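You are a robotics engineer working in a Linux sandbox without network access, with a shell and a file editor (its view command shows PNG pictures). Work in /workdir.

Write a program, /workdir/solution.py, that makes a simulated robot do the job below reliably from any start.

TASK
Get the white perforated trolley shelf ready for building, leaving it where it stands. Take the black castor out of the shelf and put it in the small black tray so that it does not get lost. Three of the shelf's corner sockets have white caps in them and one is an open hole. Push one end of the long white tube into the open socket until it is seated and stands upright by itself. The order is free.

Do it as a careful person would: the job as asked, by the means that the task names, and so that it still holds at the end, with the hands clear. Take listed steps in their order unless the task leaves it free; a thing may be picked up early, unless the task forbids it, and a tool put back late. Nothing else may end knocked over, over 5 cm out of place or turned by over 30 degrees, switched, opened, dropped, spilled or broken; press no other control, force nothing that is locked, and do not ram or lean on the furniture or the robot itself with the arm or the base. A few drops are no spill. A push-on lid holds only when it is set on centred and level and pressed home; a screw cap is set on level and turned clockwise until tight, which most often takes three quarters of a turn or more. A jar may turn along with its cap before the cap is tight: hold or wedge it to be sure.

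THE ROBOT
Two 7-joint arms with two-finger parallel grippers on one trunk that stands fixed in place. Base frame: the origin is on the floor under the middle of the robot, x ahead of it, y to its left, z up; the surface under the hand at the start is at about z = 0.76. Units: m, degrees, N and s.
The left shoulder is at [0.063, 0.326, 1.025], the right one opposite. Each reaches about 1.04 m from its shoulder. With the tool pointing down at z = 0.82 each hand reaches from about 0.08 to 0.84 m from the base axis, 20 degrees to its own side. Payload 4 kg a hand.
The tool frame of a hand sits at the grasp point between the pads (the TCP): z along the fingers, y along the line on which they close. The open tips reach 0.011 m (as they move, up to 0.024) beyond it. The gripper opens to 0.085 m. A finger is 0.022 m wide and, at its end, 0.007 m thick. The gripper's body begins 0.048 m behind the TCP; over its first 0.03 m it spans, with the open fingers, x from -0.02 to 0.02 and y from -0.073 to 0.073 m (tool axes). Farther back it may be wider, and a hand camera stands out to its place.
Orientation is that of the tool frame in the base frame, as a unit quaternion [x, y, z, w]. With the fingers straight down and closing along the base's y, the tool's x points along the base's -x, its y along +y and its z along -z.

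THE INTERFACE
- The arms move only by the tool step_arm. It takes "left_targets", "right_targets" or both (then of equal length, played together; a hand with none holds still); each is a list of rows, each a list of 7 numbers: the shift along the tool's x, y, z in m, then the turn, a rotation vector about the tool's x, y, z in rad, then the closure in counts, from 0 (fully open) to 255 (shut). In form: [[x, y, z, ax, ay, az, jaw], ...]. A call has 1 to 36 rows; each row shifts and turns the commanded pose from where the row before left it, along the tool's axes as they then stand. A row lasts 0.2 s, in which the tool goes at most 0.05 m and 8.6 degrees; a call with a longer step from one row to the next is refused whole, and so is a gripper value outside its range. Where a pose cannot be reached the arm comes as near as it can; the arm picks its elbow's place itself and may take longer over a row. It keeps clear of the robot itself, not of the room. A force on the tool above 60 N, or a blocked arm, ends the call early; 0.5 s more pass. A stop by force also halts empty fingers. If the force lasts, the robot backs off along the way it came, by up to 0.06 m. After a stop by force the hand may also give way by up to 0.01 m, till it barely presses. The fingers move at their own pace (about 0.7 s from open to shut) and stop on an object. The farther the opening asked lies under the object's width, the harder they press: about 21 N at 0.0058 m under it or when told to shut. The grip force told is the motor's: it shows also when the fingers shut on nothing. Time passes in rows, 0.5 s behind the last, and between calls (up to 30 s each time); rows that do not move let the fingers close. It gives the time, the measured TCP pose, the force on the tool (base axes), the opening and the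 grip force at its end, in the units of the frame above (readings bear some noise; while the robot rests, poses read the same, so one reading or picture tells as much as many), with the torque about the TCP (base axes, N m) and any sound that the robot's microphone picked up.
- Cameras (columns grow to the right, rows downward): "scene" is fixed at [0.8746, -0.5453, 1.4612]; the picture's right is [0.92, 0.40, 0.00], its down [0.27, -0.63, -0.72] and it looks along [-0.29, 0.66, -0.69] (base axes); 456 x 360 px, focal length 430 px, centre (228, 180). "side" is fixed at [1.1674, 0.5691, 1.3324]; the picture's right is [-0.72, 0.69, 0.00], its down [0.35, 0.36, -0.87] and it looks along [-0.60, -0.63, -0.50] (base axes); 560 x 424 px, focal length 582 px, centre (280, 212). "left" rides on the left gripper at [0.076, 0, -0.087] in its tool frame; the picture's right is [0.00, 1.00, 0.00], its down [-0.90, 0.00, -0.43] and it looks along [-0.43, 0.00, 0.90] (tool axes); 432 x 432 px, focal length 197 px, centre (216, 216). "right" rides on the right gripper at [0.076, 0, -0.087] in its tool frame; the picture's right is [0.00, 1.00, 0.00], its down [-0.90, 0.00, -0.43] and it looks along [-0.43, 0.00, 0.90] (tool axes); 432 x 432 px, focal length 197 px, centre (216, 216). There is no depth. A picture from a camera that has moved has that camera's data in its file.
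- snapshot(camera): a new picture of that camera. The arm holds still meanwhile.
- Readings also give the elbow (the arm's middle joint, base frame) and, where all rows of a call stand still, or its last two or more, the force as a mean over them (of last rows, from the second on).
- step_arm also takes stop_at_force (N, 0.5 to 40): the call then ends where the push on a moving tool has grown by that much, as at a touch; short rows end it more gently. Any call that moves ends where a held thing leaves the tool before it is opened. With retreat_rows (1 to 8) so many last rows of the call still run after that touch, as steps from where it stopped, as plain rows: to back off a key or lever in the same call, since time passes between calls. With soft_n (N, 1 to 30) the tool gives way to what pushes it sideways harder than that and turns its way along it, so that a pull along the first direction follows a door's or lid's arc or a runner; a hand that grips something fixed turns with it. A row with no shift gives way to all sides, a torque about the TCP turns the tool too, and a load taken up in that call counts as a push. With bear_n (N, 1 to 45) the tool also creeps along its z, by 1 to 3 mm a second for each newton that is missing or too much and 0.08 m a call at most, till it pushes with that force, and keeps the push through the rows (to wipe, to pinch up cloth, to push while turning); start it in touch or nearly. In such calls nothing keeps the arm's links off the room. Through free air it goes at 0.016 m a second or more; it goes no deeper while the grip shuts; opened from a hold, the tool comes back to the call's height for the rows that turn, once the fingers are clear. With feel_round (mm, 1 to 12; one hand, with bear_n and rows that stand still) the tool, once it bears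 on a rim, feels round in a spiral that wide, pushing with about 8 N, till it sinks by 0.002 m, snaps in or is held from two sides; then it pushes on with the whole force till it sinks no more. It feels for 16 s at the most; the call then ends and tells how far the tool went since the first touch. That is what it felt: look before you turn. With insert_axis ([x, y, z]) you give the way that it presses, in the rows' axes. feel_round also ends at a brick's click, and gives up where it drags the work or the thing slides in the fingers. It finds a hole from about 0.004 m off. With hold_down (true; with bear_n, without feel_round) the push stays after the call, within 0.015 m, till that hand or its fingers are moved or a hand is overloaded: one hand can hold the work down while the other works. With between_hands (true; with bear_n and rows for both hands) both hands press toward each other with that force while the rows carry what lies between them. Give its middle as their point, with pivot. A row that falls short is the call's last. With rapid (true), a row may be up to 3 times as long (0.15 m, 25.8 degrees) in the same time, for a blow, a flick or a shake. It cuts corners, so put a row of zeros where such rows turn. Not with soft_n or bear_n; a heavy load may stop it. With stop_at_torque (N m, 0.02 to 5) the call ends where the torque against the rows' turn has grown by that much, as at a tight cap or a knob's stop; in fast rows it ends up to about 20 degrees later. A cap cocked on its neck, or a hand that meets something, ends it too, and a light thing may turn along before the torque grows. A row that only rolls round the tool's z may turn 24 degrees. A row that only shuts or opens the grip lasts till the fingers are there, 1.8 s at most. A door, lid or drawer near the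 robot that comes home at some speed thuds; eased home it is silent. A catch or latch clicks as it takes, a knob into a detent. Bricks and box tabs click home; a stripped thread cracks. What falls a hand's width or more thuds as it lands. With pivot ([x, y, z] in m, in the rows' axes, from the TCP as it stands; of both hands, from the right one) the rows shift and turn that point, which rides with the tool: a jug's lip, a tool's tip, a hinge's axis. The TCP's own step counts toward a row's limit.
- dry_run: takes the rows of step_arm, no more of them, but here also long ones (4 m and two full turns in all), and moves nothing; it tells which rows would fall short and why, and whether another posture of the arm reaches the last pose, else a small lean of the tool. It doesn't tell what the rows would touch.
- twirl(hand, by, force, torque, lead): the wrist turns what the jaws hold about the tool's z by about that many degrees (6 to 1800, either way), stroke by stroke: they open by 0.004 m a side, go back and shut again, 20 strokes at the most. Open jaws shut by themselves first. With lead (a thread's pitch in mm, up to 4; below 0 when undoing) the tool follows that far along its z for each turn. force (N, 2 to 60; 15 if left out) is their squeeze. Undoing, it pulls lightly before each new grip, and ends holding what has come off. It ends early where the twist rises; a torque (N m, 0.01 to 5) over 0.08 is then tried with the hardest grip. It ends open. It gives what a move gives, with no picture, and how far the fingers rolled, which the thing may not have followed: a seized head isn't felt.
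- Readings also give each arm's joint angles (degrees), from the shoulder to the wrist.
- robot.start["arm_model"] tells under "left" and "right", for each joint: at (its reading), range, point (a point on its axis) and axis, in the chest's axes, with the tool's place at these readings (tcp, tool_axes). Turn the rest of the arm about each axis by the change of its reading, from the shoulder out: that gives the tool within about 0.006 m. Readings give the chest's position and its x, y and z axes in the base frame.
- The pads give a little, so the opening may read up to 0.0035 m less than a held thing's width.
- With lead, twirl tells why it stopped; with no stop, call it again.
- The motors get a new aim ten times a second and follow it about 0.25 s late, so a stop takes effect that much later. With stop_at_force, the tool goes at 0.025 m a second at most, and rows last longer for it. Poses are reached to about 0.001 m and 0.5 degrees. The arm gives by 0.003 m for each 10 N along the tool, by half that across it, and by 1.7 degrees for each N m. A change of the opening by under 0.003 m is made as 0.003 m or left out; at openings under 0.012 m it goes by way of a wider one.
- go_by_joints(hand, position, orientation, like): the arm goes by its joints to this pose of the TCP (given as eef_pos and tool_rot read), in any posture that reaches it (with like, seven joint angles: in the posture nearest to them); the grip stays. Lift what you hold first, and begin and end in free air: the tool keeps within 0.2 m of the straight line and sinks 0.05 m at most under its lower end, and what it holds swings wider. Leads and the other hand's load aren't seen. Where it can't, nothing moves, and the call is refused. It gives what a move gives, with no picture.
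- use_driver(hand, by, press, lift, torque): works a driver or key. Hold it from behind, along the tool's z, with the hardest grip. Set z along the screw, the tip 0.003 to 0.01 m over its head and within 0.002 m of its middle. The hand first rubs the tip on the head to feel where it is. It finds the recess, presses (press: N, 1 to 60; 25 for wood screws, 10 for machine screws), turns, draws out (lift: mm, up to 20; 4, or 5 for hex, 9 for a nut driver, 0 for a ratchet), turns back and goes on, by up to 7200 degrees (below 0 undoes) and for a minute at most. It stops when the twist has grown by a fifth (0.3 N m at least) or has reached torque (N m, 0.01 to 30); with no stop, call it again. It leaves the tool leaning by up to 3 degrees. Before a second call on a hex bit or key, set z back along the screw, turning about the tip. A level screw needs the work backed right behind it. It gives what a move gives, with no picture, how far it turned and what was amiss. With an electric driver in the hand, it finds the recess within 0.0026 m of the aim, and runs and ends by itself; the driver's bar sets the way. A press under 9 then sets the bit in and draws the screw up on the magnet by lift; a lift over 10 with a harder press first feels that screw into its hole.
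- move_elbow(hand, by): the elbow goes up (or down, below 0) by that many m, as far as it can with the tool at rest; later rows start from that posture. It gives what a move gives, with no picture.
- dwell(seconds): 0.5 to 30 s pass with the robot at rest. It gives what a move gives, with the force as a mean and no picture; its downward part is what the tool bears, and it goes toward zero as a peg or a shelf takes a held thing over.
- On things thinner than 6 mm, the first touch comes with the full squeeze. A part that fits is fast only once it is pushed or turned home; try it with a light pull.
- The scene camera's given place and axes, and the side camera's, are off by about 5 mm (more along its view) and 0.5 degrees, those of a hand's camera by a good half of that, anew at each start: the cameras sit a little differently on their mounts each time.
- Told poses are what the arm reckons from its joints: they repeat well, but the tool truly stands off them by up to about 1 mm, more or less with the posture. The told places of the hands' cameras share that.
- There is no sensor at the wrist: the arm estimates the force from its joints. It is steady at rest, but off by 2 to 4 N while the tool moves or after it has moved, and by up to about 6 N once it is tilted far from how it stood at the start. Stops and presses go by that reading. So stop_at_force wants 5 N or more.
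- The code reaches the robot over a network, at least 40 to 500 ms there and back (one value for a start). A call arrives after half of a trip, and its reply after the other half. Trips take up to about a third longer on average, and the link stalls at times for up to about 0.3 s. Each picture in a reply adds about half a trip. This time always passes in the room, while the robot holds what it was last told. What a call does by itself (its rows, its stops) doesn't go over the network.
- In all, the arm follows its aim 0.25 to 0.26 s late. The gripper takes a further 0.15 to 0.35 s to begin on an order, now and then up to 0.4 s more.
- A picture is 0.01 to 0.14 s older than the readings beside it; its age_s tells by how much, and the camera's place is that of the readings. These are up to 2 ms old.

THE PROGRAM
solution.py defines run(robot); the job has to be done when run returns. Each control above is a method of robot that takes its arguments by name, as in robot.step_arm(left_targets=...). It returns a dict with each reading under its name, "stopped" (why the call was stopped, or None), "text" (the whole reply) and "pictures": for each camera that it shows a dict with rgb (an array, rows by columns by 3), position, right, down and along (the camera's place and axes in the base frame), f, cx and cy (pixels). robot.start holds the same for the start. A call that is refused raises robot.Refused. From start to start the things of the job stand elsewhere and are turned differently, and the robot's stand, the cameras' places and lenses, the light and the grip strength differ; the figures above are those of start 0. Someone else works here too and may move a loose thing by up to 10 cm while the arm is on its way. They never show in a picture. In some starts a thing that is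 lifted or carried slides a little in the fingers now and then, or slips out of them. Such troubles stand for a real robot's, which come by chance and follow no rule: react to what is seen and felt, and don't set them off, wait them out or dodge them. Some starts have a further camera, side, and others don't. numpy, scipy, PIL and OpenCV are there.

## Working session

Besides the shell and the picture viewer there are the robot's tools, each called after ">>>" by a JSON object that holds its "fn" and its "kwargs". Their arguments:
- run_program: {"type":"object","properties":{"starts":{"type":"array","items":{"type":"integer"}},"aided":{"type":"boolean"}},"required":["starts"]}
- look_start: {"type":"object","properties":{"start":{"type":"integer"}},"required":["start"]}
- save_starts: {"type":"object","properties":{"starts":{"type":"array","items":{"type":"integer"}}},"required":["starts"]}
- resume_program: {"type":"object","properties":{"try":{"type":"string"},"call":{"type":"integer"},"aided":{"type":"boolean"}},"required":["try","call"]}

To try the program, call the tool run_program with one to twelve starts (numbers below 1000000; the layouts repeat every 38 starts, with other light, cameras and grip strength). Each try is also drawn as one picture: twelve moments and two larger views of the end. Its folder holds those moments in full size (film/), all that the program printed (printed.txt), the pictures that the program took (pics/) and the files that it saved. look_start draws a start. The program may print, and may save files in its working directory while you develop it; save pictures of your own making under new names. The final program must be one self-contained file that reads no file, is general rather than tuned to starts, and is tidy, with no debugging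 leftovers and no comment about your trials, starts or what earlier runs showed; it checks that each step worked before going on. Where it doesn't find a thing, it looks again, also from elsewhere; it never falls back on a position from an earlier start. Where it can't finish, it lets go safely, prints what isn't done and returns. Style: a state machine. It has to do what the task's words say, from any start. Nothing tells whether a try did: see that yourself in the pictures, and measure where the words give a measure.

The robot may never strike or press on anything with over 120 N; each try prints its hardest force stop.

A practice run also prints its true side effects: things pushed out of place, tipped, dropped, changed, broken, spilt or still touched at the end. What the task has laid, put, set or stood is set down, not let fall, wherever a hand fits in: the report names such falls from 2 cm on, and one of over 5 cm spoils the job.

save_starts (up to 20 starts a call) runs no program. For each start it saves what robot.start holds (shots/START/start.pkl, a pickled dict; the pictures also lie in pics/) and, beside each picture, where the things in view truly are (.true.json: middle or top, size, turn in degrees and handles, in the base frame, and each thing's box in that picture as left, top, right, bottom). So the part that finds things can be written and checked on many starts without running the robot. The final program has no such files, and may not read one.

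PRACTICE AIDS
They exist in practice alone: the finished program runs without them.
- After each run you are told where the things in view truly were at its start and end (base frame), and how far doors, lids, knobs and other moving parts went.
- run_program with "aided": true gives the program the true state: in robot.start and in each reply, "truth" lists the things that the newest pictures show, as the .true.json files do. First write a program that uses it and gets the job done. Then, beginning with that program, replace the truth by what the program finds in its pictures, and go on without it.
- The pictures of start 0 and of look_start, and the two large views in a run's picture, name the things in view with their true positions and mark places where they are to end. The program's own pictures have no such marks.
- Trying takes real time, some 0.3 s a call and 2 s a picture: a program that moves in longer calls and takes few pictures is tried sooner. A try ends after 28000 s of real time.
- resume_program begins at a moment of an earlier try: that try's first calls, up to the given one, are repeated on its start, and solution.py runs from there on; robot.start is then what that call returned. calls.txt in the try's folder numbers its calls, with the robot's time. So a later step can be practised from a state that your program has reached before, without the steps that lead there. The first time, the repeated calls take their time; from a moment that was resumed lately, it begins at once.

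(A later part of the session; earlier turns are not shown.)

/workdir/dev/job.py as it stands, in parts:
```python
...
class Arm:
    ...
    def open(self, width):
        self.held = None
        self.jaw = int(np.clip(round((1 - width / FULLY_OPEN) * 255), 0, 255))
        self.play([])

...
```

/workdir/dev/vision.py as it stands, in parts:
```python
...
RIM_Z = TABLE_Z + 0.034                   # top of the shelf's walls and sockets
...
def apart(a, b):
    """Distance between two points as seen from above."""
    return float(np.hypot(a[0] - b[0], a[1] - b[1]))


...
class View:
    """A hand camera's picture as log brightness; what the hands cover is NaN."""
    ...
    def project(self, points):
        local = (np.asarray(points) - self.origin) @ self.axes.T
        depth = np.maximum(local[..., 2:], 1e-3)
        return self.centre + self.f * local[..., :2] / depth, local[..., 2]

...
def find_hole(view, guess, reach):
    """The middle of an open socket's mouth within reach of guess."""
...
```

View /tmp/a.png

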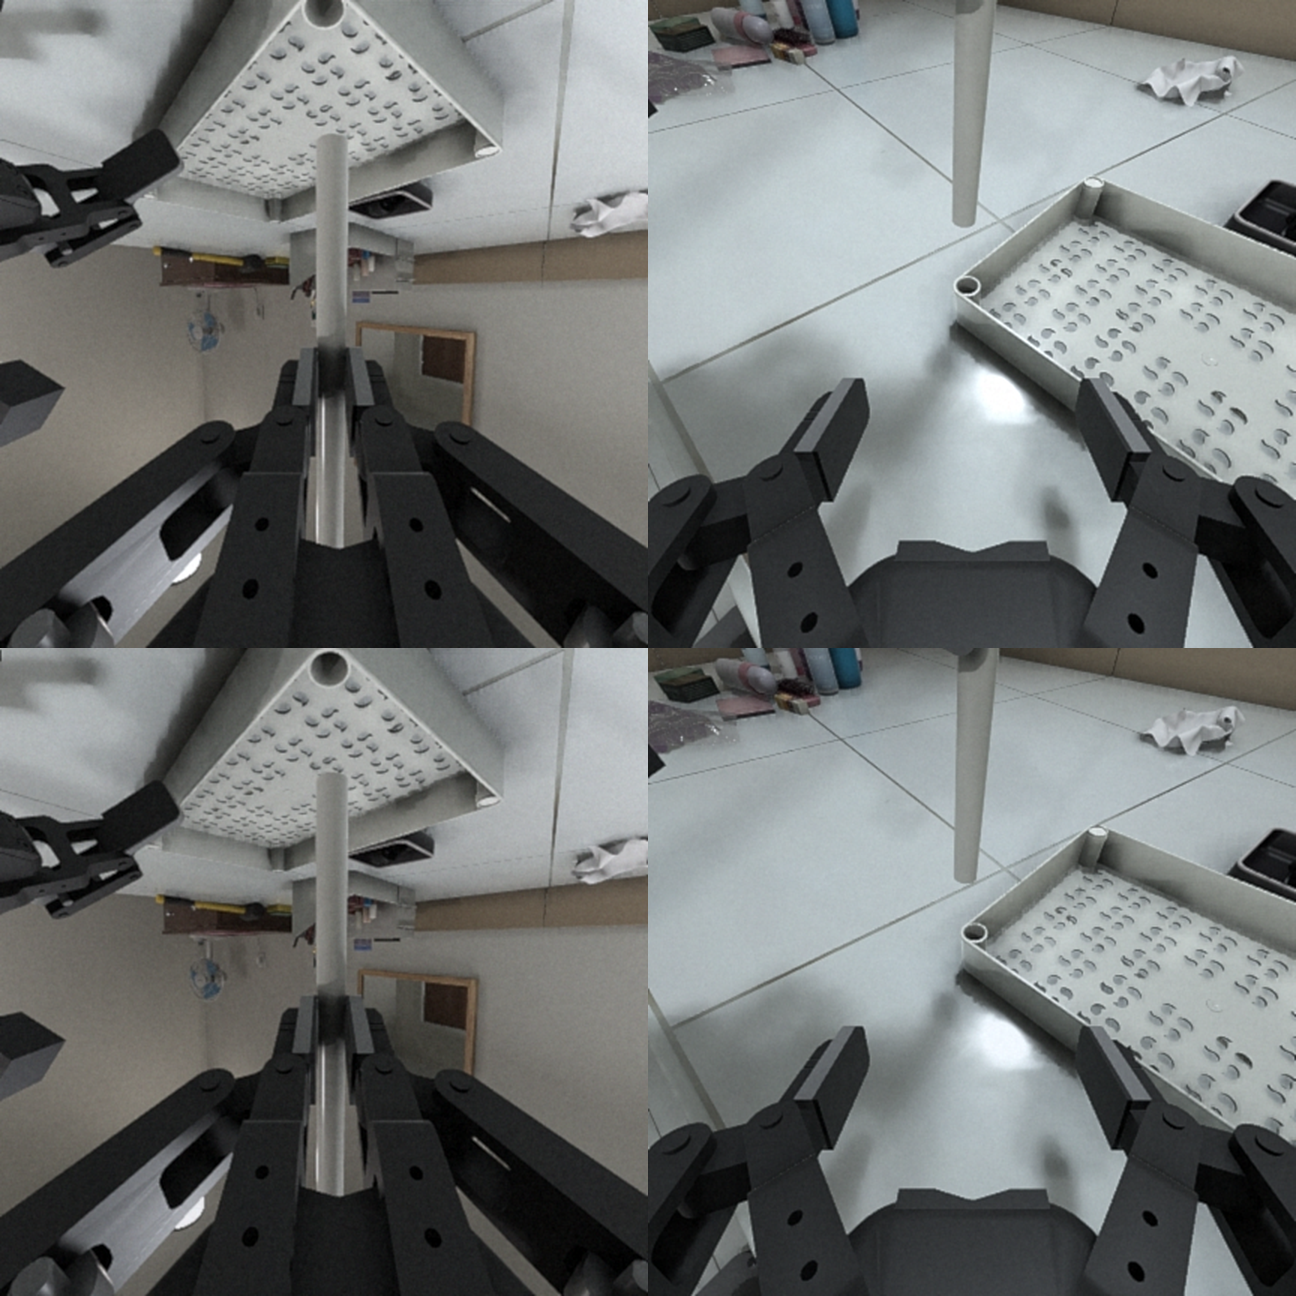

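```bash
cd /workdir; cat dev/job.py
```

```text
# ----------------------------------------------------------------------------
# Moving
# ----------------------------------------------------------------------------
CAMERA = np.array([0.076, 0.0, -0.087])      # places in a hand's tool frame
WHEEL_GRIP = np.array([-0.003, 0.0, 0.014])
TUBE_GRIP = np.array([-0.002, 0.0, 0.0205])
CAMERA_DIP = 25.5                            # how far the camera looks in toward the fingers
FULLY_OPEN = 0.0852
TUBE_WIDTHS = (0.008, 0.015)                 # what the opening may read on the tube
FINGER_THICKNESS = ((-0.04, -0.015, 0.023), (0.030, 0.010, 0.007))    # places along z, and thickness there
ELBOW_UP = [0, 20, -20, 100, 10, 40, -30]    # a posture with room to move every way


class Trouble(Exception):
    """A step did not work; the message tells what was seen or felt."""


@dataclass
class Pose:
    position: np.ndarray
    rotation: np.ndarray

    @classmethod
    def aimed(cls, yaw, pitch, tool_point, place):
        """Fingers along a heading and pitched down from it, with a point of the tool at a place."""
        ahead, dip = heading(yaw), np.radians(pitch)
        z = ahead * np.cos(dip) - UP * np.sin(dip)
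        x = ahead * np.sin(dip) + UP * np.cos(dip)
        rotation = np.column_stack([x, np.cross(z, x), z])
        return cls(place - rotation @ tool_point, rotation)

    @classmethod
    def watching(cls, target, yaw, pitch, height, lead=18.0):
        """The camera at a height over a target, which shows by lead degrees above the picture's middle."""
        back = height / np.tan(np.radians(pitch + CAMERA_DIP - lead))
        return cls.aimed(yaw, pitch, CAMERA, target + height * UP - back * heading(yaw))

    def __add__(self, shift):
        return Pose(self.position + shift, self.rotation)

    def point(self, tool_point):
        return self.position + self.rotation @ tool_point

    def turned(self, start, end, pivot):
        """Turned about a pivot so that the direction start becomes end."""
        turn = Rotation.from_rotvec(np.cross(start, end) / np.sinc(angle(start, end) / 180)).as_matrix()
        return Pose(pivot + turn @ (self.position - pivot), turn @ self.rotation)


class Arm:
    MOST_ROWS = 36

    def __init__(self, robot, side):
        self.robot = robot
        self.side = side
        self.outward = 1 if side == "left" else -1
        self.shoulder = np.array([0.063, 0.326 * self.outward, 1.025])
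        self.jaw = 0
        self.held = None    # the width of what it holds
        self.read(robot.start)

    def read(self, reply):
        self.pose = Pose(np.array(reply[self.side + "_eef_pos"], float),
                         Rotation.from_quat(reply[self.side + "_tool_rot"]).as_matrix())
        self.force = np.array(reply[self.side + "_wrist_force"], float)
        self.width = reply[self.side + "_grip_width"]
        if self.held and self.width < 0.5 * self.held:
            self.held = None
            raise Trouble(f"the {self.side} hand has lost what it held")

    def rows(self, path, step=np.inf, turn=np.inf):
        """Rows that lead from the present pose through the poses of a path."""
        rows = []
        for start, end in zip([self.pose, *path], path):
            shift = end.position - start.position
            spin = Rotation.from_matrix(start.rotation.T @ end.rotation).as_rotvec()
            count = int(np.ceil(max(1, np.linalg.norm(shift) / step, np.degrees(np.linalg.norm(spin)) / turn)))
            for i in range(count):
                axes = start.rotation @ Rotation.from_rotvec(spin * i / count).as_matrix()
                rows.append([*(axes.T @ shift / count).tolist(), *(spin / count).tolist(), self.jaw])
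        return rows

    def reaches(self, *path):
        try:
            reply = self.robot.dry_run(**{self.side + "_targets": self.rows(path)})
        except self.robot.Refused:
            return False
        return "fall short" not in reply["text"]

    def play(self, rows, **options):
        """Play rows, then rest; gives the reason if they were stopped."""
        rows = rows + [[0, 0, 0, 0, 0, 0, self.jaw]] * 2
        for first in range(0, len(rows), self.MOST_ROWS):
            reply = self.robot.step_arm(**{self.side + "_targets": rows[first:first + self.MOST_ROWS]}, **options)
            self.read(reply)
            if reply["stopped"]:
                return reply["stopped"]
        return None

    def move(self, *path, step=0.03):
        """Follow a path through free air."""
        stopped = self.play(self.rows(path, step, 6.0))
        if stopped or np.linalg.norm(self.pose.position - path[-1].position) > 0.015:
            raise Trouble(f"the {self.side} hand did not get to its place: {stopped}")

    def feel(self, *path, step=0.001, force=6):
        """Follow a path slowly; tells whether it ended early at a touch."""
        return bool(self.play(self.rows(path, step, 6.0), stop_at_force=force))

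    def jump(self, pose):
        """Go to a pose high over the table by the joints; tells whether it got there."""
        try:
            self.read(self.robot.go_by_joints(
                hand=self.side, position=pose.position.tolist(), like=ELBOW_UP,
                orientation=Rotation.from_matrix(pose.rotation).as_quat().tolist()))
        except self.robot.Refused:
            if self.reaches(pose):
                self.move(pose)
        return np.linalg.norm(self.pose.position - pose.position) < 0.02

    def open(self, width):
        self.held = None
        self.jaw = int(np.clip(round((1 - width / FULLY_OPEN) * 255), 0, 255))
        self.play([])

    def grip(self, thinnest, thickest):
        self.jaw = 255
        self.play([])
        if not thinnest < self.width < thickest:
            raise Trouble(f"the {self.side} fingers shut to {self.width:.4f} m")
        self.held = self.width

    def look(self, hidden=()):
        reach = 0.024 - 0.013 * (self.width / FULLY_OPEN) ** 2
        picture = self.robot.snapshot(camera=self.side)["pictures"][self.side]
        return View(picture, self.pose.point(np.array([0.013, 0.0, reach])), hidden)

    def bulk(self):
        """Balls that enclose the hand."""
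        return [(self.pose.point(-back * UP), 0.075) for back in (0.02, 0.09, 0.16, 0.23)]

    def bearing(self, place):
        return azimuth(place - self.shoulder)

    def lookout(self, x, y):
        return Pose.aimed(-8 * self.outward, 56, CAMERA, np.array([x, y, TABLE_Z + 0.41]))

    def step_aside(self):
        self.jump(self.lookout(0.42, 0.36 * self.outward))


class Survey:
    """Looks over the table with the free hands, from one place after another."""

    STATIONS = [(0.475, {"left": 0.12, "right": -0.18}),
                (0.60, {"left": 0.16, "right": -0.24}),
                (0.52, {"left": 0.32, "right": -0.36}),
                (0.38, {"left": 0.14, "right": -0.16})]

    def __init__(self, arms, first=0):
        self.arms = arms
        self.stations = itertools.islice(itertools.cycle(self.STATIONS), first, first + len(self.STATIONS))
        self.seen = []

    def find(self, name, finder, *arguments):
        for index in itertools.count():
            if index == len(self.seen):
                station = next(self.stations, None)
                if station is None:
                    raise Trouble(f"the {name} is not to be seen")
                self.seen.append(self.look_from(*station))
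            found = finder(self.seen[index], *arguments) if self.seen[index] else None
            if found is not None:
                return found

    def look_from(self, x, ys):
        hidden = [ball for arm in self.arms if arm.held for ball in arm.bulk()]
        arrived = [arm for arm in self.arms if not arm.held and arm.jump(arm.lookout(x, ys[arm.side]))]
        return [arm.look(hidden) for arm in arrived]


# ----------------------------------------------------------------------------
# Plans
# ----------------------------------------------------------------------------
@dataclass
class Hold:
    """A way to put the fingers on the castor."""

    turn: float          # their heading, from that of the stem
    opening: float
    along: float = 0.0   # how far along the stem they grip, if not on the wheel
    back: float = 0.0    # shift of the grip toward the hand
    rise: float = 0.0    # and upward


BY_WHEEL = [Hold(turn, 0.044) for turn in (180, 0)]
BY_STEM = [Hold(turn, 0.030, along=0.035) for turn in (180, 0)]
BY_TREAD = [Hold(turn, 0.048, back=0.009, rise=0.008) for turn in (90, -90)]


@dataclass
class CastorPlan:
    """The castor goes to the tray; from an awkward place it goes to the shelf's middle first."""

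    arm: Arm
    pitch: float
    hold: Hold
    to_tray: bool

    CARRY_Z = TABLE_Z + 0.10

    def watch_castor(self, castor):
        return Pose.watching(castor.wheel, castor.stem + self.hold.turn, self.pitch, 0.19, lead=12)

    def grasp(self, castor):
        hold, yaw = self.hold, castor.stem + self.hold.turn
        point = at_height(castor.on_stem(hold.along), castor.wheel[2]) if hold.along else castor.wheel
        return Pose.aimed(yaw, self.pitch, WHEEL_GRIP, point - hold.back * heading(yaw) + hold.rise * UP)

    def clearance(self, castor, boxes):
        """How far the open fingers, and the space between them, keep from the walls of boxes."""
        grasp = self.grasp(castor)
        points = np.array([
            grasp.point((x, y * (self.hold.opening / 2 + np.interp(z, *FINGER_THICKNESS)), z))
            for x in (-0.011, 0.011) for y in span(1, 0.5) for z in np.linspace(-0.04, 0.023, 16)])
        return min((np.sign(box.outside(castor.wheel)) * box.outside(points[points[:, 2] < box.TOP + 0.003]))
                   .min(initial=1.0) for box in boxes)

    def watch_tray(self, tray):
        return Pose.watching(tray.centre, self.arm.bearing(tray.centre), self.pitch, 0.22)

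    def lay_down(self, place):
        """From over a place: the stem's tip is set down, and the wheel swung down beside it.

        Held by the wheel's faces, the castor hangs stem down and ends turned over. Held
        otherwise it stays level, and the stem leads the way in the other direction.
        """
        yaw = self.arm.bearing(place)
        hangs = self.hold in BY_WHEEL and self.arm.width < WHEEL_WIDTH + 0.005
        fold = heading(yaw + self.hold.turn) * (1 if hangs else -1)
        return [Pose.aimed(yaw, self.pitch, WHEEL_GRIP, at_height(place, z) + along * fold)
                for along, z in ((-0.021, self.CARRY_Z), (-0.021, WHEEL_Z + 0.038), (-0.021, WHEEL_Z + 0.028),
                                 (0.004, WHEEL_Z + 0.017), (0.012, WHEEL_Z + 0.003))]

    def works(self, castor, tray, shelf):
        if abs(wrap(castor.stem + self.hold.turn - self.arm.bearing(castor.wheel))) > (100 if self.to_tray else 150):
            return False
        grasp = self.grasp(castor)
        onward = [self.watch_tray(tray), *self.lay_down(tray.centre)] if self.to_tray else self.lay_down(shelf.centre)
        return self.arm.reaches(self.watch_castor(castor), grasp + 0.05 * UP, grasp, grasp + 0.08 * UP, *onward)


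@dataclass
class TubePlan:
    """The tube is taken from above and turned end down, with the hand's camera under the hand."""

    arm: Arm
    tube: Line         # as it lies; its axis points to the end that goes into the socket
    approach: float    # heading of the fingers at the socket
    radius: float      # how far from the shoulder the tube is turned

    REACH = 0.09       # from the grip to that end
    PITCH = 70.0
    STAGE_Z = RIM_Z + 0.04 + REACH

    def grip_point(self):
        return self.tube.at(TUBE_LENGTH / 2 - self.REACH)

    def watch_tube(self):
        """From either side of the tube, with the fingers as nearly along it as is handy."""
        yaw, bearing = azimuth(self.tube.axis), self.arm.bearing(self.tube.point)
        pose = Pose.watching(self.tube.point, bearing + np.clip(wrap(yaw - bearing), -35, 35), 58, 0.25, lead=22)
        return [pose + side * heading(yaw + 90) for side in (-0.07, 0.07)]

    def grasp(self):
        slope = 90 - angle(self.tube.axis, UP)
        return Pose.aimed(azimuth(self.tube.axis), self.PITCH - slope, TUBE_GRIP, self.grip_point())

    def turning(self):
        """From over the place where the tube lay until it hangs upright."""
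        yaw, outward = azimuth(self.tube.axis), self.arm.outward
        start = at_height(self.grip_point(), max(RIM_Z + 0.05, self.grip_point()[2] + 0.04))
        place = start - max(apart(start, self.arm.shoulder) - self.radius, 0) * heading(self.arm.bearing(start))
        spin = outward * ((outward * (self.approach + 180 - yaw) + 60) % 360 - 60)
        return [Pose.aimed(yaw, self.PITCH, TUBE_GRIP, start)] + [
            Pose.aimed(yaw + share * spin, self.PITCH + share * 90, TUBE_GRIP,
                       place + np.sin(share * np.pi / 2) * (self.STAGE_Z - place[2]) * UP)
            for share in np.linspace(0, 1, 9)]

    def stage(self, socket):
        return Pose.aimed(self.approach + 180, self.PITCH + 90, TUBE_GRIP, at_height(socket, self.STAGE_Z))

    def works(self, socket, from_afar=True):
        grasp, stage = self.grasp(), self.stage(socket)
        taking = [*self.watch_tube(), grasp + 0.06 * UP, grasp] if from_afar else []
        return self.arm.reaches(*taking, *self.turning(), stage, stage + -0.075 * UP)

    @classmethod
    def variants(cls, arm, tube, socket):
        return [cls(arm, tube, arm.bearing(socket) - swing * arm.outward, radius)
                for swing in (20, 40, 0) for radius in (0.62, 0.52, 0.45)]


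# ----------------------------------------------------------------------------
# The job
# ----------------------------------------------------------------------------
class State(enum.Enum):
    """Each state is carried out by the method of Job that bears its name."""

    CHOOSE = enum.auto()
    FIND_CASTOR = enum.auto()
    LOCATE_CASTOR = enum.auto()
    TAKE_CASTOR = enum.auto()
    CARRY_CASTOR = enum.auto()
    LAY_CASTOR = enum.auto()
    CHECK_TRAY = enum.auto()
    FIND_TUBE = enum.auto()
    LOCATE_TUBE = enum.auto()
    TAKE_TUBE = enum.auto()
    TURN_TUBE = enum.auto()
    FIND_SOCKET = enum.auto()
    BRING_TUBE = enum.auto()
    ALIGN_TUBE = enum.auto()
    ENTER_SOCKET = enum.auto()
    SEAT_TUBE = enum.auto()
    CHECK_TUBE = enum.auto()
    RECOVER = enum.auto()
    DONE = enum.auto()


class Job:
    PICKS = 8       # how often a thing is looked for and picked up
    REPEATS = 6     # how often one step may come round during one pick
    HOVER = 0.019   # of the tube's end over the socket, for the last look
    PROBES = 0.0015 * np.array([(0, 0, 0), (0, 0, 0), (1, 0, 0), (-1, 0, 0), (0, 1, 0), (0, -1, 0)])

    def __init__(self, robot):
        self.robot = robot
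        self.arms = [Arm(robot, "right"), Arm(robot, "left")]
        self.visits = collections.Counter()
        self.picks = collections.Counter()
        self.castor_stowed = False
        self.tube_entered = False    # seen in the socket with the fingers off it
< truncated lines 346-440 >
... = view.slide_to(castor.wheel, WHEEL_Z - SHELF_FLOOR)
        self.castor = castor
        if abs(wrap(castor.stem - expected.stem)) < 30 and self.clearance(plan) > 0.0:
            return State.TAKE_CASTOR
        print("The grip on the castor is planned anew.")
        arm.move(arm.pose + 0.10 * UP)
        self.plan = self.plan_castor()
        return State.LOCATE_CASTOR

    def take_castor(self):
        plan, arm = self.plan, self.plan.arm
        grasp = plan.grasp(self.castor)
        arm.open(plan.hold.opening)
        arm.move(grasp + 0.045 * UP)
        arm.feel(grasp, step=0.004, force=8)
        if arm.pose.position[2] > grasp.position[2] + 0.006:
            raise Trouble("the fingers met something above the castor")
        arm.grip(0.016 if plan.to_tray else 0.007, plan.hold.opening - 0.005)
        arm.move(grasp + (plan.CARRY_Z - WHEEL_Z) * UP, step=0.015)
        if plan.to_tray:
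            return State.CARRY_CASTOR
        print("The castor is laid in the shelf's middle, to be taken anew.")
        self.put_castor_back()
        self.withdraw(arm)
        return State.CHOOSE

    def carry_castor(self):
        plan, arm = self.plan, self.plan.arm
        arm.move(plan.watch_tray(self.tray), step=0.025)
        tray = find_tray([arm.look()])
        if tray is None:
            print("The tray is not where it was.")
            self.tray = self.survey("castor").find("tray", find_tray)
            self.other(arm).step_aside()
            return State.CARRY_CASTOR
        moved = apart(tray.centre, self.tray.centre) > 0.03
        self.tray = tray
        return State.CARRY_CASTOR if moved else State.LAY_CASTOR

    def lay_castor(self):
        arm = self.plan.arm
        laying = self.plan.lay_down(self.tray.centre)
        lying = self.lower_castor(laying)
        if not lying or not tray_is_there(arm.look(), self.tray):
            print("The castor did not come to lie in the tray.")
            arm.move(arm.pose + (laying[0].position[2] - arm.pose.position[2]) * UP, step=0.015)
            return State.CARRY_CASTOR
        self.let_go(arm)
        return State.CHECK_TRAY

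    def lower_castor(self, laying):
        """Tells whether the wheel came down to the height at which it lies."""
        arm = self.plan.arm
        arm.move(*laying[:2], step=0.02)
        if not arm.feel(*laying[2:], step=0.003, force=8):
            arm.feel(laying[-1] + -0.010 * UP, force=5)
        return arm.pose.position[2] < laying[-1].position[2] + 0.009

    def check_tray(self):
        arm = self.plan.arm
        arm.move(self.plan.watch_tray(self.tray))
        view = arm.look()
        tray = find_tray([view])
        self.castor_stowed = tray is not None and tray_is_filled(view, tray)
        if not self.castor_stowed:
            raise Trouble("the castor does not show in the tray")
        arm.move(arm.pose + 0.10 * UP)
        return State.CHOOSE

    # The tube ---------------------------------------------------------------

    def find_tube(self):
        survey = self.survey("tube")
        self.shelf = survey.find("shelf with an open socket", find_shelf)
        self.plan = self.plan_tube(survey.find("tube", find_tube, self.shelf))
        return State.LOCATE_TUBE

    def plan_tube(self, tube):
        """The handiest plan; every third pick prefers the tube's other end."""
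        socket = self.shelf.socket
        for arm in self.nearest_first(socket):
            self.other(arm).step_aside()
            handy = heading(arm.bearing(tube.point) + 45 * arm.outward)
            axes = sorted((tube.axis, -tube.axis), key=lambda axis: -axis @ handy, reverse=self.picks["tube"] % 3 == 0)
            for axis in axes:
                for plan in TubePlan.variants(arm, Line(tube.point, axis), socket):
                    if plan.works(socket):
                        return plan
        raise Trouble("no hand can take the tube to the socket")

    def locate_tube(self):
        plan, arm = self.plan, self.plan.arm
        views = []
        for pose in plan.watch_tube():
            arm.move(pose)
            views.append(arm.look())
        tube = locate_tube(views, self.shelf, plan.tube)
        if tube is None:
            raise Trouble("the tube does not lie where it did")
        plan.tube = tube
        return State.TAKE_TUBE

    def take_tube(self):
        plan, arm = self.plan, self.plan.arm
        grasp = plan.grasp()
        opening = 0.024 if abs(self.shelf.outside(plan.grip_point())) < 0.04 else 0.036
        arm.open(opening)
        arm.move(grasp + 0.06 * UP, grasp + 0.035 * UP, step=0.02)
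        touched = arm.feel(grasp + 0.008 * UP, step=0.004, force=8) or arm.feel(grasp + -0.008 * UP)
        if arm.pose.position[2] > grasp.position[2] + 0.006:
            raise Trouble("the fingers met something above the tube")
        arm.move(arm.pose + (0.001 if touched else 0.005) * UP)
        arm.grip(*TUBE_WIDTHS)
        self.tube_pressed = False

        self.hanging = arm.pose.rotation.T @ plan.tube.axis
        view = arm.look()
        line = trace_tube(view, self.held_tube(), (0.03, 0.07), (0.005, 0.006))
        self.reach = find_tube_end(view, line, plan.REACH - 0.04, plan.REACH + 0.045)
        if self.reach is None and self.picks["tube"] > 2:
            print("The tube's end does not show; it is taken to be where it was seen from above.")
            self.reach = plan.REACH
        if self.reach is not None and abs(self.reach - plan.REACH) < 0.015:
            return State.TURN_TUBE
        arm.open(opening)
        if self.reach is None:
            raise Trouble("the tube's end does not show in front of the fingers")
        print("The tube is taken anew, at the right distance from its end.")
        plan.tube.point = plan.tube.at(self.reach - plan.REACH)
        arm.move(arm.pose + 0.04 * UP, step=0.015)
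        return State.TAKE_TUBE

    def held_tube(self):
        """The held tube from the grip toward its lower end, as far as it is known."""
        pose = self.plan.arm.pose
        return Line(pose.point(TUBE_GRIP), pose.rotation @ self.hanging)

    def turn_tube(self):
        arm, socket = self.plan.arm, self.shelf.socket
        for plan in TubePlan.variants(arm, self.plan.tube, socket):
            if plan.works(socket, from_afar=False):
                self.plan = plan
                arm.move(*plan.turning(), step=0.02)
                return State.BRING_TUBE
        raise Trouble("the arm has no room to turn the tube")

    def find_socket(self):
        arm = self.plan.arm
        self.withdraw(self.other(arm))
        self.carry_tube_high(self.plan.turning()[-1])
        self.shelf = self.survey("tube").find("shelf with an open socket", find_shelf)
        self.other(arm).step_aside()
        return State.BRING_TUBE

    def bring_tube(self):
        plan, arm, socket = self.plan, self.plan.arm, self.shelf.socket
        stage = plan.stage(socket) + (self.reach - plan.REACH) * UP
        if not arm.reaches(stage):
            raise Trouble("the socket is out of reach")
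        arm.move(stage, step=0.02)
        self.rim_touch = None
        watcher = self.other(arm)
        for between in (90, 100, 110, 120, 75, 130, 60):
            pose = Pose.watching(socket, plan.approach + between * arm.outward, 30, 0.14, lead=8.5)
            if watcher.reaches(pose + 0.10 * UP, pose):
                watcher.move(pose + 0.10 * UP, pose)
                return State.ALIGN_TUBE
        raise Trouble("the other hand finds no place from which to watch the socket")

    def align_tube(self):
        """Bring the tube upright over the socket, as both cameras see it."""
        arm = self.plan.arm
        guesses, radius = [self.shelf.socket] * 2, 0.02
        for _ in range(8):
            views = [arm.look(), self.other(arm).look()]
            holes = [find_hole(view, guess, radius) for view, guess in zip(views, guesses)]
            if self.rim_touch and all(hole is None for hole in holes):
                print("The tube covers the socket's mouth, and may have slid into it.")
                return State.SEAT_TUBE
            if any(hole is None for hole in holes):
                print("The socket is not where it was.")
                return State.FIND_SOCKET
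            guesses, radius = holes, 0.008
            held = self.held_tube()
            lines = [trace_tube(view, held, (0.025, self.reach - 0.01), (0.008, 0.018)) for view in views]
            if min(line.score for line in lines) < 0.45:
                raise Trouble("the tube does not show under the fingers")

            normals = np.array([sight_normal(view, line) for view, line in zip(views, lines)])
            misses = [normal @ (hole - view.origin) for normal, hole, view in zip(normals, holes, views)]
            shift = np.append(np.linalg.solve(normals[:, :2], misses), 0.0)
            axis = unit(np.cross(*normals))
            axis *= -np.sign(axis[2])
            self.hanging = arm.pose.rotation.T @ axis
            drop = self.measure_drop(views[0], lines[0], holes[0] - shift)
            gap = drop - self.reach
            self.rim_touch = arm.pose + shift + -gap * UP

            tilted = angle(axis, -UP) > 1.2
            if not tilted and np.linalg.norm(shift) < 0.0007 and gap < self.HOVER + 0.004:
                return State.ENTER_SOCKET
            pose = arm.pose.turned(axis, -UP, held.point + drop * axis) if tilted else arm.pose
            arm.move(pose + shift, pose + shift + (self.HOVER - gap) * UP, step=0.006)
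        raise Trouble("the tube does not come to hang over the socket")

    def measure_drop(self, view, line, level):
        """How far the rim lies along the tube from the grip; measures the tube's reach anew."""
        ray = level - view.origin
        drop = np.linalg.lstsq(np.column_stack([line.axis, -ray]), view.origin - line.point, rcond=None)[0][0]
        end = find_tube_end(view, line, self.reach - 0.015, min(self.reach + 0.035, drop - 0.008))
        self.reach = end or self.reach
        return drop

    def enter_socket(self):
        arm, start = self.plan.arm, self.plan.arm.pose
        target = self.rim_touch + self.PROBES[self.visits[State.ENTER_SOCKET] - 1]
        arm.move(target + 0.008 * UP, step=0.004)
        if arm.feel(target + -0.010 * UP) and self.depth() < 0.005:
            print("The tube met the socket's rim.")
            arm.move(start + 0.015 * UP, step=0.004)
            return State.ALIGN_TUBE
        return State.SEAT_TUBE

    def depth(self):
        return self.rim_touch.position[2] - self.plan.arm.pose.position[2]

    def seat_tube(self):
        """Push until the tube bears hard on the socket's bottom, or slides in the fingers."""
        arm = self.plan.arm
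        arm.play([])
        resting, entered = arm.force[2], self.depth()
        asked = push = 0.0
        while push < 26 and self.depth() < SOCKET_DEPTH + 0.010 and entered + asked < 0.055:
            arm.play(arm.rows([arm.pose + -0.004 * UP], 0.001))
            asked += 0.004
            push = max(push, arm.force[2] - resting)
            self.tube_pressed = push > 14
        arm.play(arm.rows([arm.pose + (asked - self.depth() + entered) * UP], 0.003))
        if push < 6:
            print("Nothing bore the tube's end.")
            arm.move(arm.pose + (self.depth() + self.HOVER) * UP, step=0.004)
            self.reach -= 0.01
            self.rim_touch = None
            return State.ALIGN_TUBE
        return State.CHECK_TUBE

    def check_tube(self):
        """Let go, and see from both sides whether the tube stands upright by itself."""
        arm, gripped, tube = self.plan.arm, self.plan.arm.pose, self.held_tube()
        foot = tube.at((tube.point[2] - RIM_Z) / -tube.axis[2])
        arm.open(0.05)
        arm.move(gripped + (0.02 * UP - 0.05 * heading(self.plan.approach)), step=0.01)
        lines = [trace_tube(hand.look(), Line(foot, UP), (0.008, 0.075), (0.010, 0.014)) for hand in self.arms]
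        self.tube_entered = np.mean([line.score for line in lines]) > 0.5
        if not self.tube_entered:
            raise Trouble("the tube has not stayed in the socket")
        self.tube_standing = self.tube_pressed and all(angle(line.axis, UP) < 4 for line in lines if line.score > 0.5)
        if not self.tube_standing and self.visits[State.CHECK_TUBE] < 3:
            print("The tube is not seated upright yet.")
            arm.move(gripped + 0.006 * UP, step=0.01)
            arm.grip(*TUBE_WIDTHS)
            self.rim_touch = arm.pose + (SOCKET_DEPTH - 0.004) * UP
            return State.SEAT_TUBE
        for hand in self.arms:
            self.withdraw(hand)
        return State.DONE

    # Getting out of trouble -------------------------------------------------

    def withdraw(self, arm):
        """Take an empty hand up and back the way that its fingers point."""
        back = -0.08 * arm.pose.rotation[:, 2] * (1, 1, 0)
        rise = (TABLE_Z + 0.24 - arm.pose.position[2]) * UP
        for path in ((arm.pose + (back + 0.4 * rise), arm.pose + (back + rise)), (arm.pose + rise,)):
            if rise[2] > 0.01 and arm.reaches(*path):
                arm.move(*path)
                return

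    def recover(self):
        """Set down what a hand still holds, and take the hands up."""
        for arm in sorted(self.arms, key=lambda hand: bool(hand.held)):
            if arm.held and self.visits[State.RECOVER] > 2:
                arm.feel(Pose(at_height(arm.pose.position, TABLE_Z), arm.pose.rotation), step=0.004)
                self.let_go(arm)
            elif arm.held and isinstance(self.plan, CastorPlan):
                self.put_castor_back()
            elif arm.held:
                self.put_tube_back()
            elif arm.pose.position[2] < RIM_Z + 0.05:
                arm.open(max(arm.width + 0.006, 0.036))
                arm.move(arm.pose + 0.06 * UP, step=0.015)
            self.withdraw(arm)
        return State.CHOOSE

    def put_castor_back(self):
        arm = self.plan.arm
        laying = self.plan.lay_down(self.shelf.centre)
        arm.move(arm.pose + max(laying[0].position[2] - arm.pose.position[2], 0.0) * UP)
        self.lower_castor(laying)
        self.let_go(arm)

    def carry_tube_high(self, *path):
        """Straight up and then along a path, high enough for a tube that has slid in the fingers."""
        arm, path = self.plan.arm, [pose + 0.04 * UP for pose in path]
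        arm.move(arm.pose + max(path[0].position[2] - arm.pose.position[2], 0.0) * UP, *path, step=0.02)

    def put_tube_back(self):
        arm, turning, grasp = self.plan.arm, self.plan.turning(), self.plan.grasp()
        reached = int(np.argmax([np.trace(pose.rotation.T @ arm.pose.rotation) for pose in turning]))
        self.carry_tube_high(*turning[reached::-1])
        arm.feel(grasp + 0.04 * UP, grasp + -0.004 * UP, step=0.003)
        self.let_go(arm)


def run(robot):
    Job(robot).run()
```

```bash
cd /workdir; sed -n 1,83p dev/vision.py; sed -n 340,412p dev/job.py; cat dev/data.py
```

```text
"""Put the castor in the small tray and stand the tube in the shelf's open socket.

Things are found with the hand cameras and looked at again from close by before
each grip and each placing. The tube is steered over the socket by two cameras
at right angles: that of the hand that holds it and that of the other hand.
Units are m, degrees and N; places are in the base frame.
"""
import collections
import enum
import itertools
from dataclasses import dataclass, replace

import cv2
import numpy as np
from scipy import ndimage
from scipy.spatial.transform import Rotation

# ----------------------------------------------------------------------------
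# Sizes of the things
# ----------------------------------------------------------------------------
TABLE_Z = 0.76
WORK_CENTRE = np.array([0.72, 0.0, 0.0])  # the part of the table that is searched
WORK_HALF = 0.52

RIM_Z = TABLE_Z + 0.034                   # top of the shelf's walls and sockets
SHELF_HALF = np.array([0.148, 0.0875])    # middle of the rim, along and across
SHELF_FLOOR = 0.004                       # over the table
SOCKET_HALF = np.array([0.140, 0.079])
SOCKET_RADIUS = 0.007
SOCKET_DEPTH = 0.016
TUBE_RADIUS = 0.006
TUBE_LENGTH = 0.245
TRAY_HALF = 0.046
TRAY_MID_Z = TABLE_Z + 0.012
WHEEL_Z = TABLE_Z + 0.019                 # the castor's axle when it lies in the shelf or the tray
WHEEL_RADIUS = 0.014
WHEEL_WIDTH = 0.022
STEM_RADIUS = 0.005
STEM_ENDS = (0.012, 0.035)                # from the axle, along the stem
STEM_OFFSET = 0.009                       # by which the stem passes the axle

UP = np.array([0.0, 0.0, 1.0])
CORNERS = np.array([(-1, -1), (-1, 1), (1, -1), (1, 1)])


def unit(v):
    return v / np.linalg.norm(v)


def heading(degrees):
    a = np.radians(degrees)
    return np.array([np.cos(a), np.sin(a), 0.0])


def azimuth(v):
    return float(np.degrees(np.arctan2(v[1], v[0])))


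def wrap(degrees):
    return (degrees + 180.0) % 360.0 - 180.0


def angle(a, b):
    return float(np.degrees(np.arctan2(np.linalg.norm(np.cross(a, b)), a @ b)))


def at_height(point, z):
    return np.array([point[0], point[1], z])


def apart(a, b):
    """Distance between two points as seen from above."""
    return float(np.hypot(a[0] - b[0], a[1] - b[1]))


def span(half, step):
    n = int(round(half / step))
    return np.arange(-n, n + 1) * step


# ----------------------------------------------------------------------------
# Pictures
# ----------------------------------------------------------------------------
        self.robot = robot
        self.arms = [Arm(robot, "right"), Arm(robot, "left")]
        self.visits = collections.Counter()
        self.picks = collections.Counter()
        self.castor_stowed = False
        self.tube_entered = False    # seen in the socket with the fingers off it
        self.tube_pressed = False    # felt to bear hard on the socket's bottom
        self.tube_standing = False   # both of these, and upright
        self.shelf = self.tray = self.castor = None
        self.plan = None
        self.hanging = None          # the held tube's axis in the tool frame, toward its lower end
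        self.reach = None            # from the grip to that end
        self.rim_touch = None        # the pose in which that end is level with the socket's mouth

    def run(self):
        state = State.CHOOSE
        while state is not State.DONE:
            self.visits[state] += 1
            try:
                if self.visits[state] > self.REPEATS:
                    raise Trouble("it has been tried too often")
                state = getattr(self, state.name.lower())()
            except (Trouble, self.robot.Refused) as trouble:
                print(f"{state.name}: {trouble}")
                state = self.after_trouble(state)
        print("The castor is in the tray." if self.castor_stowed else "NOT DONE: the castor is not in the tray.")
        print("The tube stands in the socket." if self.tube_standing else "NOT DONE: the tube is not seated.")

    def after_trouble(self, state):
        """A tube that may be in the socket is looked at before the hands go anywhere else."""
        at_socket = state in (State.ALIGN_TUBE, State.ENTER_SOCKET)
        if state is State.SEAT_TUBE or at_socket and not self.plan.arm.held:
            return State.CHECK_TUBE
        return State.DONE if self.visits[State.RECOVER] > 3 else State.RECOVER

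    def other(self, arm):
        return self.arms[arm is self.arms[0]]

    def nearest_first(self, place):
        return sorted(self.arms, key=lambda arm: apart(arm.shoulder, place))

    def choose(self):
        self.visits.clear()
        if not self.castor_stowed and self.picks["castor"] < self.PICKS:
            self.picks["castor"] += 1
            return State.FIND_CASTOR
        if not self.tube_entered and self.picks["tube"] < self.PICKS:
            self.picks["tube"] += 1
            return State.FIND_TUBE
        return State.DONE

    def survey(self, thing):
        """A fresh survey; after two failed picks it begins at another station."""
        for arm in self.arms:
            if not arm.held and arm.jaw:
                arm.open(FULLY_OPEN)
        return Survey(self.arms, first=max(self.picks[thing] - 2, 0))

    def let_go(self, arm):
        arm.open(arm.width + 0.016)
        arm.move(arm.pose + 0.06 * UP, step=0.015)

    # The castor -------------------------------------------------------------

    def find_castor(self):
        survey = self.survey("castor")
        self.shelf = survey.find("shelf", find_shelf)
        self.tray = survey.find("tray", find_tray)
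        try:
            self.castor = survey.find("castor", search_castor, self.shelf, self.tray)
        except Trouble as trouble:
            print(trouble)
            self.plan = CastorPlan(self.nearest_first(self.tray.centre)[0], 45, BY_WHEEL[0], True)
import pickle, glob, numpy as np, cv2, json, os
np.set_printoptions(precision=4, suppress=True, linewidth=160)
def runs(pat='runs/00[89]_*'):
    for d in sorted(glob.glob(pat)):
        try: yield d, pickle.load(open(d+'/views.pkl','rb'))
        except FileNotFoundError: pass
def truth(v,name):
    for t in v['truth'] or []:
        if t['name']==name or (name=='socket' and name in t['name']): return t
def mkview(v):
    from vision import View, Rotation
    s=v['cam']; rd=v['read']; w=rd[s+'_grip_width']
    tip=np.array(rd[s+'_eef_pos'])+Rotation.from_quat(rd[s+'_tool_rot']).as_matrix()@[0.013,0,0.024-0.013*(w/0.085)**2]
    return View(v['pic'],tip)
def sheet(ims,n,path,sc=1):
    ims=[cv2.resize(i,None,fx=sc,fy=sc,interpolation=cv2.INTER_CUBIC if sc>1 else cv2.INTER_AREA) for i in ims]
    ims=[np.dstack([i]*3) if i.ndim==2 else i for i in ims]
    H=max(i.shape[0] for i in ims); W=max(i.shape[1] for i in ims)
    o=np.zeros((H*((len(ims)+n-1)//n),W*n,3),np.uint8)
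    for i,im in enumerate(ims): o[(i//n)*H:(i//n)*H+im.shape[0],(i%n)*W:(i%n)*W+im.shape[1]]=im
    cv2.imwrite(path,o[:,:,::-1])
def logviews(d,state):
    from vision import View
    return [View(v['pic'],v['tip'],v['hidden']) for v in pickle.load(open(d+'/log.pkl','rb')) if v.get('state')==state]
def notes(d,state,name):
    import vision; from numpy import array
    ns=dict(vars(vision),array=array)
    return [eval(v['note'][2],ns) for v in pickle.load(open(d+'/log.pkl','rb')) if 'note' in v and v['note'][:2]==(state,name)]
def layout(n):
    T={}
    for f in glob.glob(f'/workdir/shots/{n%38}/pics/*.true.json'):
        t=json.load(open(f)); t=t if isinstance(t,list) else t.get('things',t)
        T.update({x['name']:x for x in t})
    s=np.array(T['shelf tray']['centre']) if 'shelf tray' in T else np.array(T['castor']['centre'])+[0,0.034,0]
    return dict(tray=np.array(T['make-up tray']['centre']),tray_yaw=T['make-up tray']['yaw'],shelf=s,wheel=np.array([s[0],s[1]-0.006,0.779]))
```

```bash
cd /workdir; cat > dev/t18.py <<'E'
import sys, glob, json, os, numpy as np, cv2
sys.path.insert(0,'dev')
from vision import *
from PIL import Image
np.set_printoptions(precision=4, suppress=True, linewidth=160)
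def load(f):
    j=json.load(open(f.replace('.png','.json'))); j['rgb']=np.array(Image.open(f).convert('RGB')); return j
def mk(j):
    o=np.array(j['position']); tip=o+np.array(j['along'])*0.12+np.array(j['down'])*0.012
    return View(j,tip)
for d in sorted(glob.glob(sys.argv[1])):
    fs=sorted(f for f in glob.glob(d+'/pics/*.png') if 'left' in f or 'right' in f)
    rows=[]
    for a,b in zip(fs,fs[1:]):
        ja=json.load(open(a.replace('.png','.json')))
        if ja['down'][2]>0.9 and int(os.path.basename(b)[:3])==int(os.path.basename(a)[:3])+1:
            ja,jb=load(a),load(b)
            if jb['down'][2]>0: continue
            vb=mk(jb); va=mk(ja)
            ray=vb.axes[2]-np.tan(np.radians(8.5))*vb.axes[1]
            guess=vb.origin+ray*(RIM_Z-vb.origin[2])/ray[2]
            h=find_hole(vb,guess,0.025)
            if h is None: continue
            ha=find_hole(va,h,0.02)
            p,_=va.project(h)
            rows.append(f"row {p[1]:.0f}/{'none' if ha is None else round(float(va.project(ha)[0][1]))} camz {va.origin[2]-RIM_Z:.3f} dist {apart(va.origin,h):.3f} f{va.f:.0f} tilt {np.degrees(np.arcsin(va.axes[2][2])):.1f} off {np.linalg.norm(h-guess)*1000:.1f}")
    print(d[5:], ' | '.join(rows[:2]))
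E
python dev/t18.py 'runs/02[0-3]_*'
```

```text
020_start3 
021_start16 row 42/42 camz 0.093 dist 0.128 f197 tilt 5.4 off 1.5 | row 78/77 camz 0.073 dist 0.128 f197 tilt 5.4 off 1.5
021_start17 row 52/60 camz 0.089 dist 0.133 f197 tilt 5.8 off 13.9 | row 55/65 camz 0.084 dist 0.125 f197 tilt 5.1 off 0.9
021_start18 row 51/48 camz 0.088 dist 0.128 f197 tilt 5.2 off 0.5 | row 91/87 camz 0.067 dist 0.131 f197 tilt 5.2 off 0.5
021_start19 row 45/58 camz 0.087 dist 0.125 f197 tilt 5.9 off 2.7 | row 72/84 camz 0.073 dist 0.126 f197 tilt 5.9 off 2.7
021_start20 row 39/54 camz 0.087 dist 0.121 f197 tilt 6.1 off 3.9 | row 44/58 camz 0.090 dist 0.121 f197 tilt 4.5 off 6.5
021_start3 row 40/42 camz 0.096 dist 0.130 f197 tilt 5.3 off 5.5 | row 71/73 camz 0.073 dist 0.122 f197 tilt 5.2 off 5.5
022_start124 row 48/56 camz 0.086 dist 0.123 f197 tilt 5.5 off 3.9 | row 84/89 camz 0.051 dist 0.122 f197 tilt 11.2 off 3.9
022_start125 row 40/36 camz 0.091 dist 0.126 f197 tilt 5.8 off 0.4 | row 86/83 camz 0.063 dist 0.128 f197 tilt 7.1 off 0.6
022_start126 row 53/43 camz 0.088 dist 0.131 f197 tilt 5.5 off 4.3 | row 92/85 camz 0.065 dist 0.130 f197 tilt 5.5 off 4.0
022_start127 row 54/56 camz 0.084 dist 0.126 f197 tilt 5.7 off 2.0 | row 83/85 camz 0.052 dist 0.127 f197 tilt 11.8 off 2.0
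022_start128 row 60/69 camz 0.083 dist 0.128 f197 tilt 5.5 off 2.5 | row 90/98 camz 0.065 dist 0.128 f197 tilt 5.5 off 2.6
022_start129 row 38/49 camz 0.091 dist 0.124 f197 tilt 5.7 off 4.3 | row 64/74 camz 0.075 dist 0.120 f197 tilt 5.7 off 4.5
022_start130 row 50/43 camz 0.089 dist 0.129 f197 tilt 5.5 off 2.8 | row 90/86 camz 0.066 dist 0.130 f197 tilt 5.5 off 2.8
022_start131 row 62/78 camz 0.081 dist 0.129 f197 tilt 5.5 off 4.0 | row 82/96 camz 0.067 dist 0.123 f197 tilt 5.5 off 4.3
022_start132 row 59/57 camz 0.085 dist 0.131 f197 tilt 5.6 off 7.7 | row 94/92 camz 0.064 dist 0.131 f197 tilt 5.6 off 7.9
022_start133 row 41/34 camz 0.092 dist 0.126 f197 tilt 5.4 off 1.5 | row 85/79 camz 0.068 dist 0.127 f197 tilt 5.3 off 1.5
022_start134 row 51/38 camz 0.086 dist 0.126 f197 tilt 5.4 off 2.1 | row 105/95 camz 0.049 dist 0.130 f197 tilt 8.8 off 2.1
022_start135 row 58/68 camz 0.084 dist 0.129 f197 tilt 5.5 off 2.4 | row 85/93 camz 0.055 dist 0.126 f197 tilt 10.0 off 2.4
023_start100006 row 52/49 camz 0.084 dist 0.124 f197 tilt 5.6 off 5.2 | row 98/96 camz 0.059 dist 0.124 f197 tilt 5.3 off 5.2
023_start10019 row 48/44 camz 0.089 dist 0.127 f197 tilt 5.3 off 0.8 | row 85/81 camz 0.064 dist 0.128 f197 tilt 6.8 off 0.8
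023_start1010 row 53/48 camz 0.085 dist 0.127 f197 tilt 5.7 off 1.8 | row 94/90 camz 0.064 dist 0.131 f197 tilt 5.7 off 2.0
023_start200023 row 29/none camz 0.099 dist 0.126 f197 tilt 5.1 off 5.9 | row 35/14 camz 0.098 dist 0.129 f197 tilt 5.3 off 4.2
023_start20014 row 65/74 camz 0.081 dist 0.131 f197 tilt 5.5 off 3.0 | row 84/93 camz 0.058 dist 0.129 f197 tilt 9.4 off 3.0
023_start2037 row 40/46 camz 0.090 dist 0.123 f197 tilt 5.6 off 8.6 | row 75/81 camz 0.072 dist 0.126 f197 tilt 5.5 off 8.5
023_start300002 row 48/53 camz 0.086 dist 0.125 f197 tilt 5.6 off 3.3 | row 88/92 camz 0.054 dist 0.123 f197 tilt 8.9 off 3.3
023_start500035 row 44/35 camz 0.095 dist 0.131 f197 tilt 5.2 off 2.9 | row 81/74 camz 0.072 dist 0.130 f197 tilt 5.2 off 2.8
023_start5002 row 50/50 camz 0.085 dist 0.124 f197 tilt 5.5 off 3.6 | row 88/87 camz 0.067 dist 0.130 f197 tilt 5.5 off 3.6
023_start50035 row 61/63 camz 0.084 dist 0.132 f197 tilt 5.6 off 5.9 | row 91/92 camz 0.066 dist 0.130 f197 tilt 5.6 off 6.2
023_start700030 row 58/67 camz 0.085 dist 0.130 f197 tilt 5.5 off 5.3 | row 78/86 camz 0.072 dist 0.128 f197 tilt 5.5 off 5.3
023_start900025 row 51/56 camz 0.087 dist 0.126 f197 tilt 5.2 off 3.3 | row 81/85 camz 0.068 dist 0.123 f197 tilt 5.3 off 3.3
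```

```bash
cd /workdir; cat dev/debug.py; cat dev/build.py; cat dev/edit.py; python dev/build.py debug; wc -l solution.py
```

```text
# ---- development logging only (appended by build.py -d)
import pickle, time
np.set_printoptions(precision=4, suppress=True, linewidth=170)
LOG = dict(views=[], state='', job=None)
def _wrap(name):
    f = globals()[name]
    def g(*a, **k):
        r = f(*a, **k)
        LOG['views'].append(dict(note=(LOG['state'], name, repr(r))))
        if name in ('find_shelf', 'find_tray', 'find_castor', 'find_tube'): open('detail.txt', 'a').write(f'   {name} {r}\n')
        else: open('detail.txt', 'a').write(f'     {name} {r}\n')
        return r
    globals()[name] = g
for _n in ('find_shelf', 'find_tray', 'find_castor', 'find_tube', 'find_hole', 'trace_tube', 'find_tube_end', 'tray_is_there', 'tray_is_filled', 'locate_tube'): _wrap(_n)
def _state(name):
    f = getattr(Job, name)
    def g(self):
        LOG['state'] = name; LOG['job'] = self
        p = self.plan
        open('detail.txt', 'a').write(f'{name} t={LOG.get("t")} ' + (str({k: (v.side if k == "arm" else v) for k, v in vars(p).items()}) + (' clear %.4f' % self.clearance(p) if name.endswith('castor') else '') if p and name.startswith(('take', 'locate')) else '') + '\n')
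        return f(self)
    setattr(Job, name, g)
for _s in State:
    if _s is not State.DONE: _state(_s.name.lower())
_read = Arm.read
def _rd(self, r):
    LOG['t'] = r.get('time_s')
    if r is not self.robot.start:
        open('detail.txt', 'a').write(f'       {self.side[0]} {np.array(r[self.side+"_eef_pos"])} F{np.round(r[self.side+"_wrist_force"],1)} w{r[self.side+"_grip_width"]} g{r[self.side+"_finger_force"]} {(r["stopped"] or "")[:150]} {r.get("sound") or r.get("sounds") or ""}\n')
    _read(self, r)
Arm.read = _rd
_vi = View.__init__
def _view(self, picture, fingertip, hidden=()):
    LOG['views'].append(dict(state=LOG['state'], pic=picture, tip=fingertip, hidden=hidden))
    _vi(self, picture, fingertip, hidden)
View.__init__ = _view
def run(robot):
    try: Job(robot).run()
    finally: pickle.dump(LOG['views'], open('log.pkl', 'wb'))
import sys
parts=['vision','job']+sys.argv[1:]
open('/workdir/solution.py','w').write(''.join(open(f'/workdir/dev/{p}.py').read() for p in parts))
def sub(path, *pairs):
    s=open(path).read()
    for a,b in pairs:
        if isinstance(a,tuple):
            i=s.index(a[0]); j=s.index(a[1],i); s=s[:i]+b+s[j:]
        else:
            assert s.count(a)==1,(s.count(a),a); s=s.replace(a,b)
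    open(path,'w').write(s)
1342 solution.py
```

>>> {"fn": "run_program", "kwargs": {"starts": [2037]}}

```text
start 2037: the program ran to its end; ended at 211 s after 106 calls; force stops 0; side effects: none; picture: runs/024_start2037/film.png
truly, at the start (base frame, m): castor middle [0.72, -0.154, 0.77], turned -90.0 degrees; make-up tray middle [0.912, -0.046, 0.772], turned -27.0 degrees; plastic tube middle [0.72, 0.12, 0.766], turned 89.0 degrees; single tray near right corner socket top [0.641, 0.02, 0.778], turned -90.0 degrees; end cap middle [0.641, -0.26, 0.786], turned -90.0 degrees; first castor wheel middle [0.72, -0.126, 0.779], turned to -94.9 degrees (shut 0.0, open 360.0)
truly, at the end (base frame, m): castor middle [0.9, -0.051, 0.772], turned -109.0 degrees; make-up tray middle [0.912, -0.046, 0.772], turned -27.0 degrees; plastic tube middle [0.641, 0.02, 0.901], turned -48.0 degrees; single tray near right corner socket top [0.641, 0.02, 0.778], turned -90.0 degrees; end cap middle [0.64, -0.26, 0.786], turned -83.0 degrees; shelf tray middle [0.72, -0.12, 0.777], turned -90.0 degrees; end cap middle [0.8, 0.02, 0.786], turned -83.0 degrees; end cap middle [0.799, -0.261, 0.786], turned -97.0 degrees
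truly, parts that move: first castor wheel turns from 0 (shut) to 360 (open) degrees: -94.9 at the start, -245.1 to -91.3 on the way, -95.1 at the end; first castor swivel turns from 0 (shut) to 360 (open) degrees: 0 at the start, -1.4 to 0 on the way, -0.4 at the end
LAY_CASTOR: the right hand did not get to its place: None
The castor is in the tray.
The tube stands in the socket.
```

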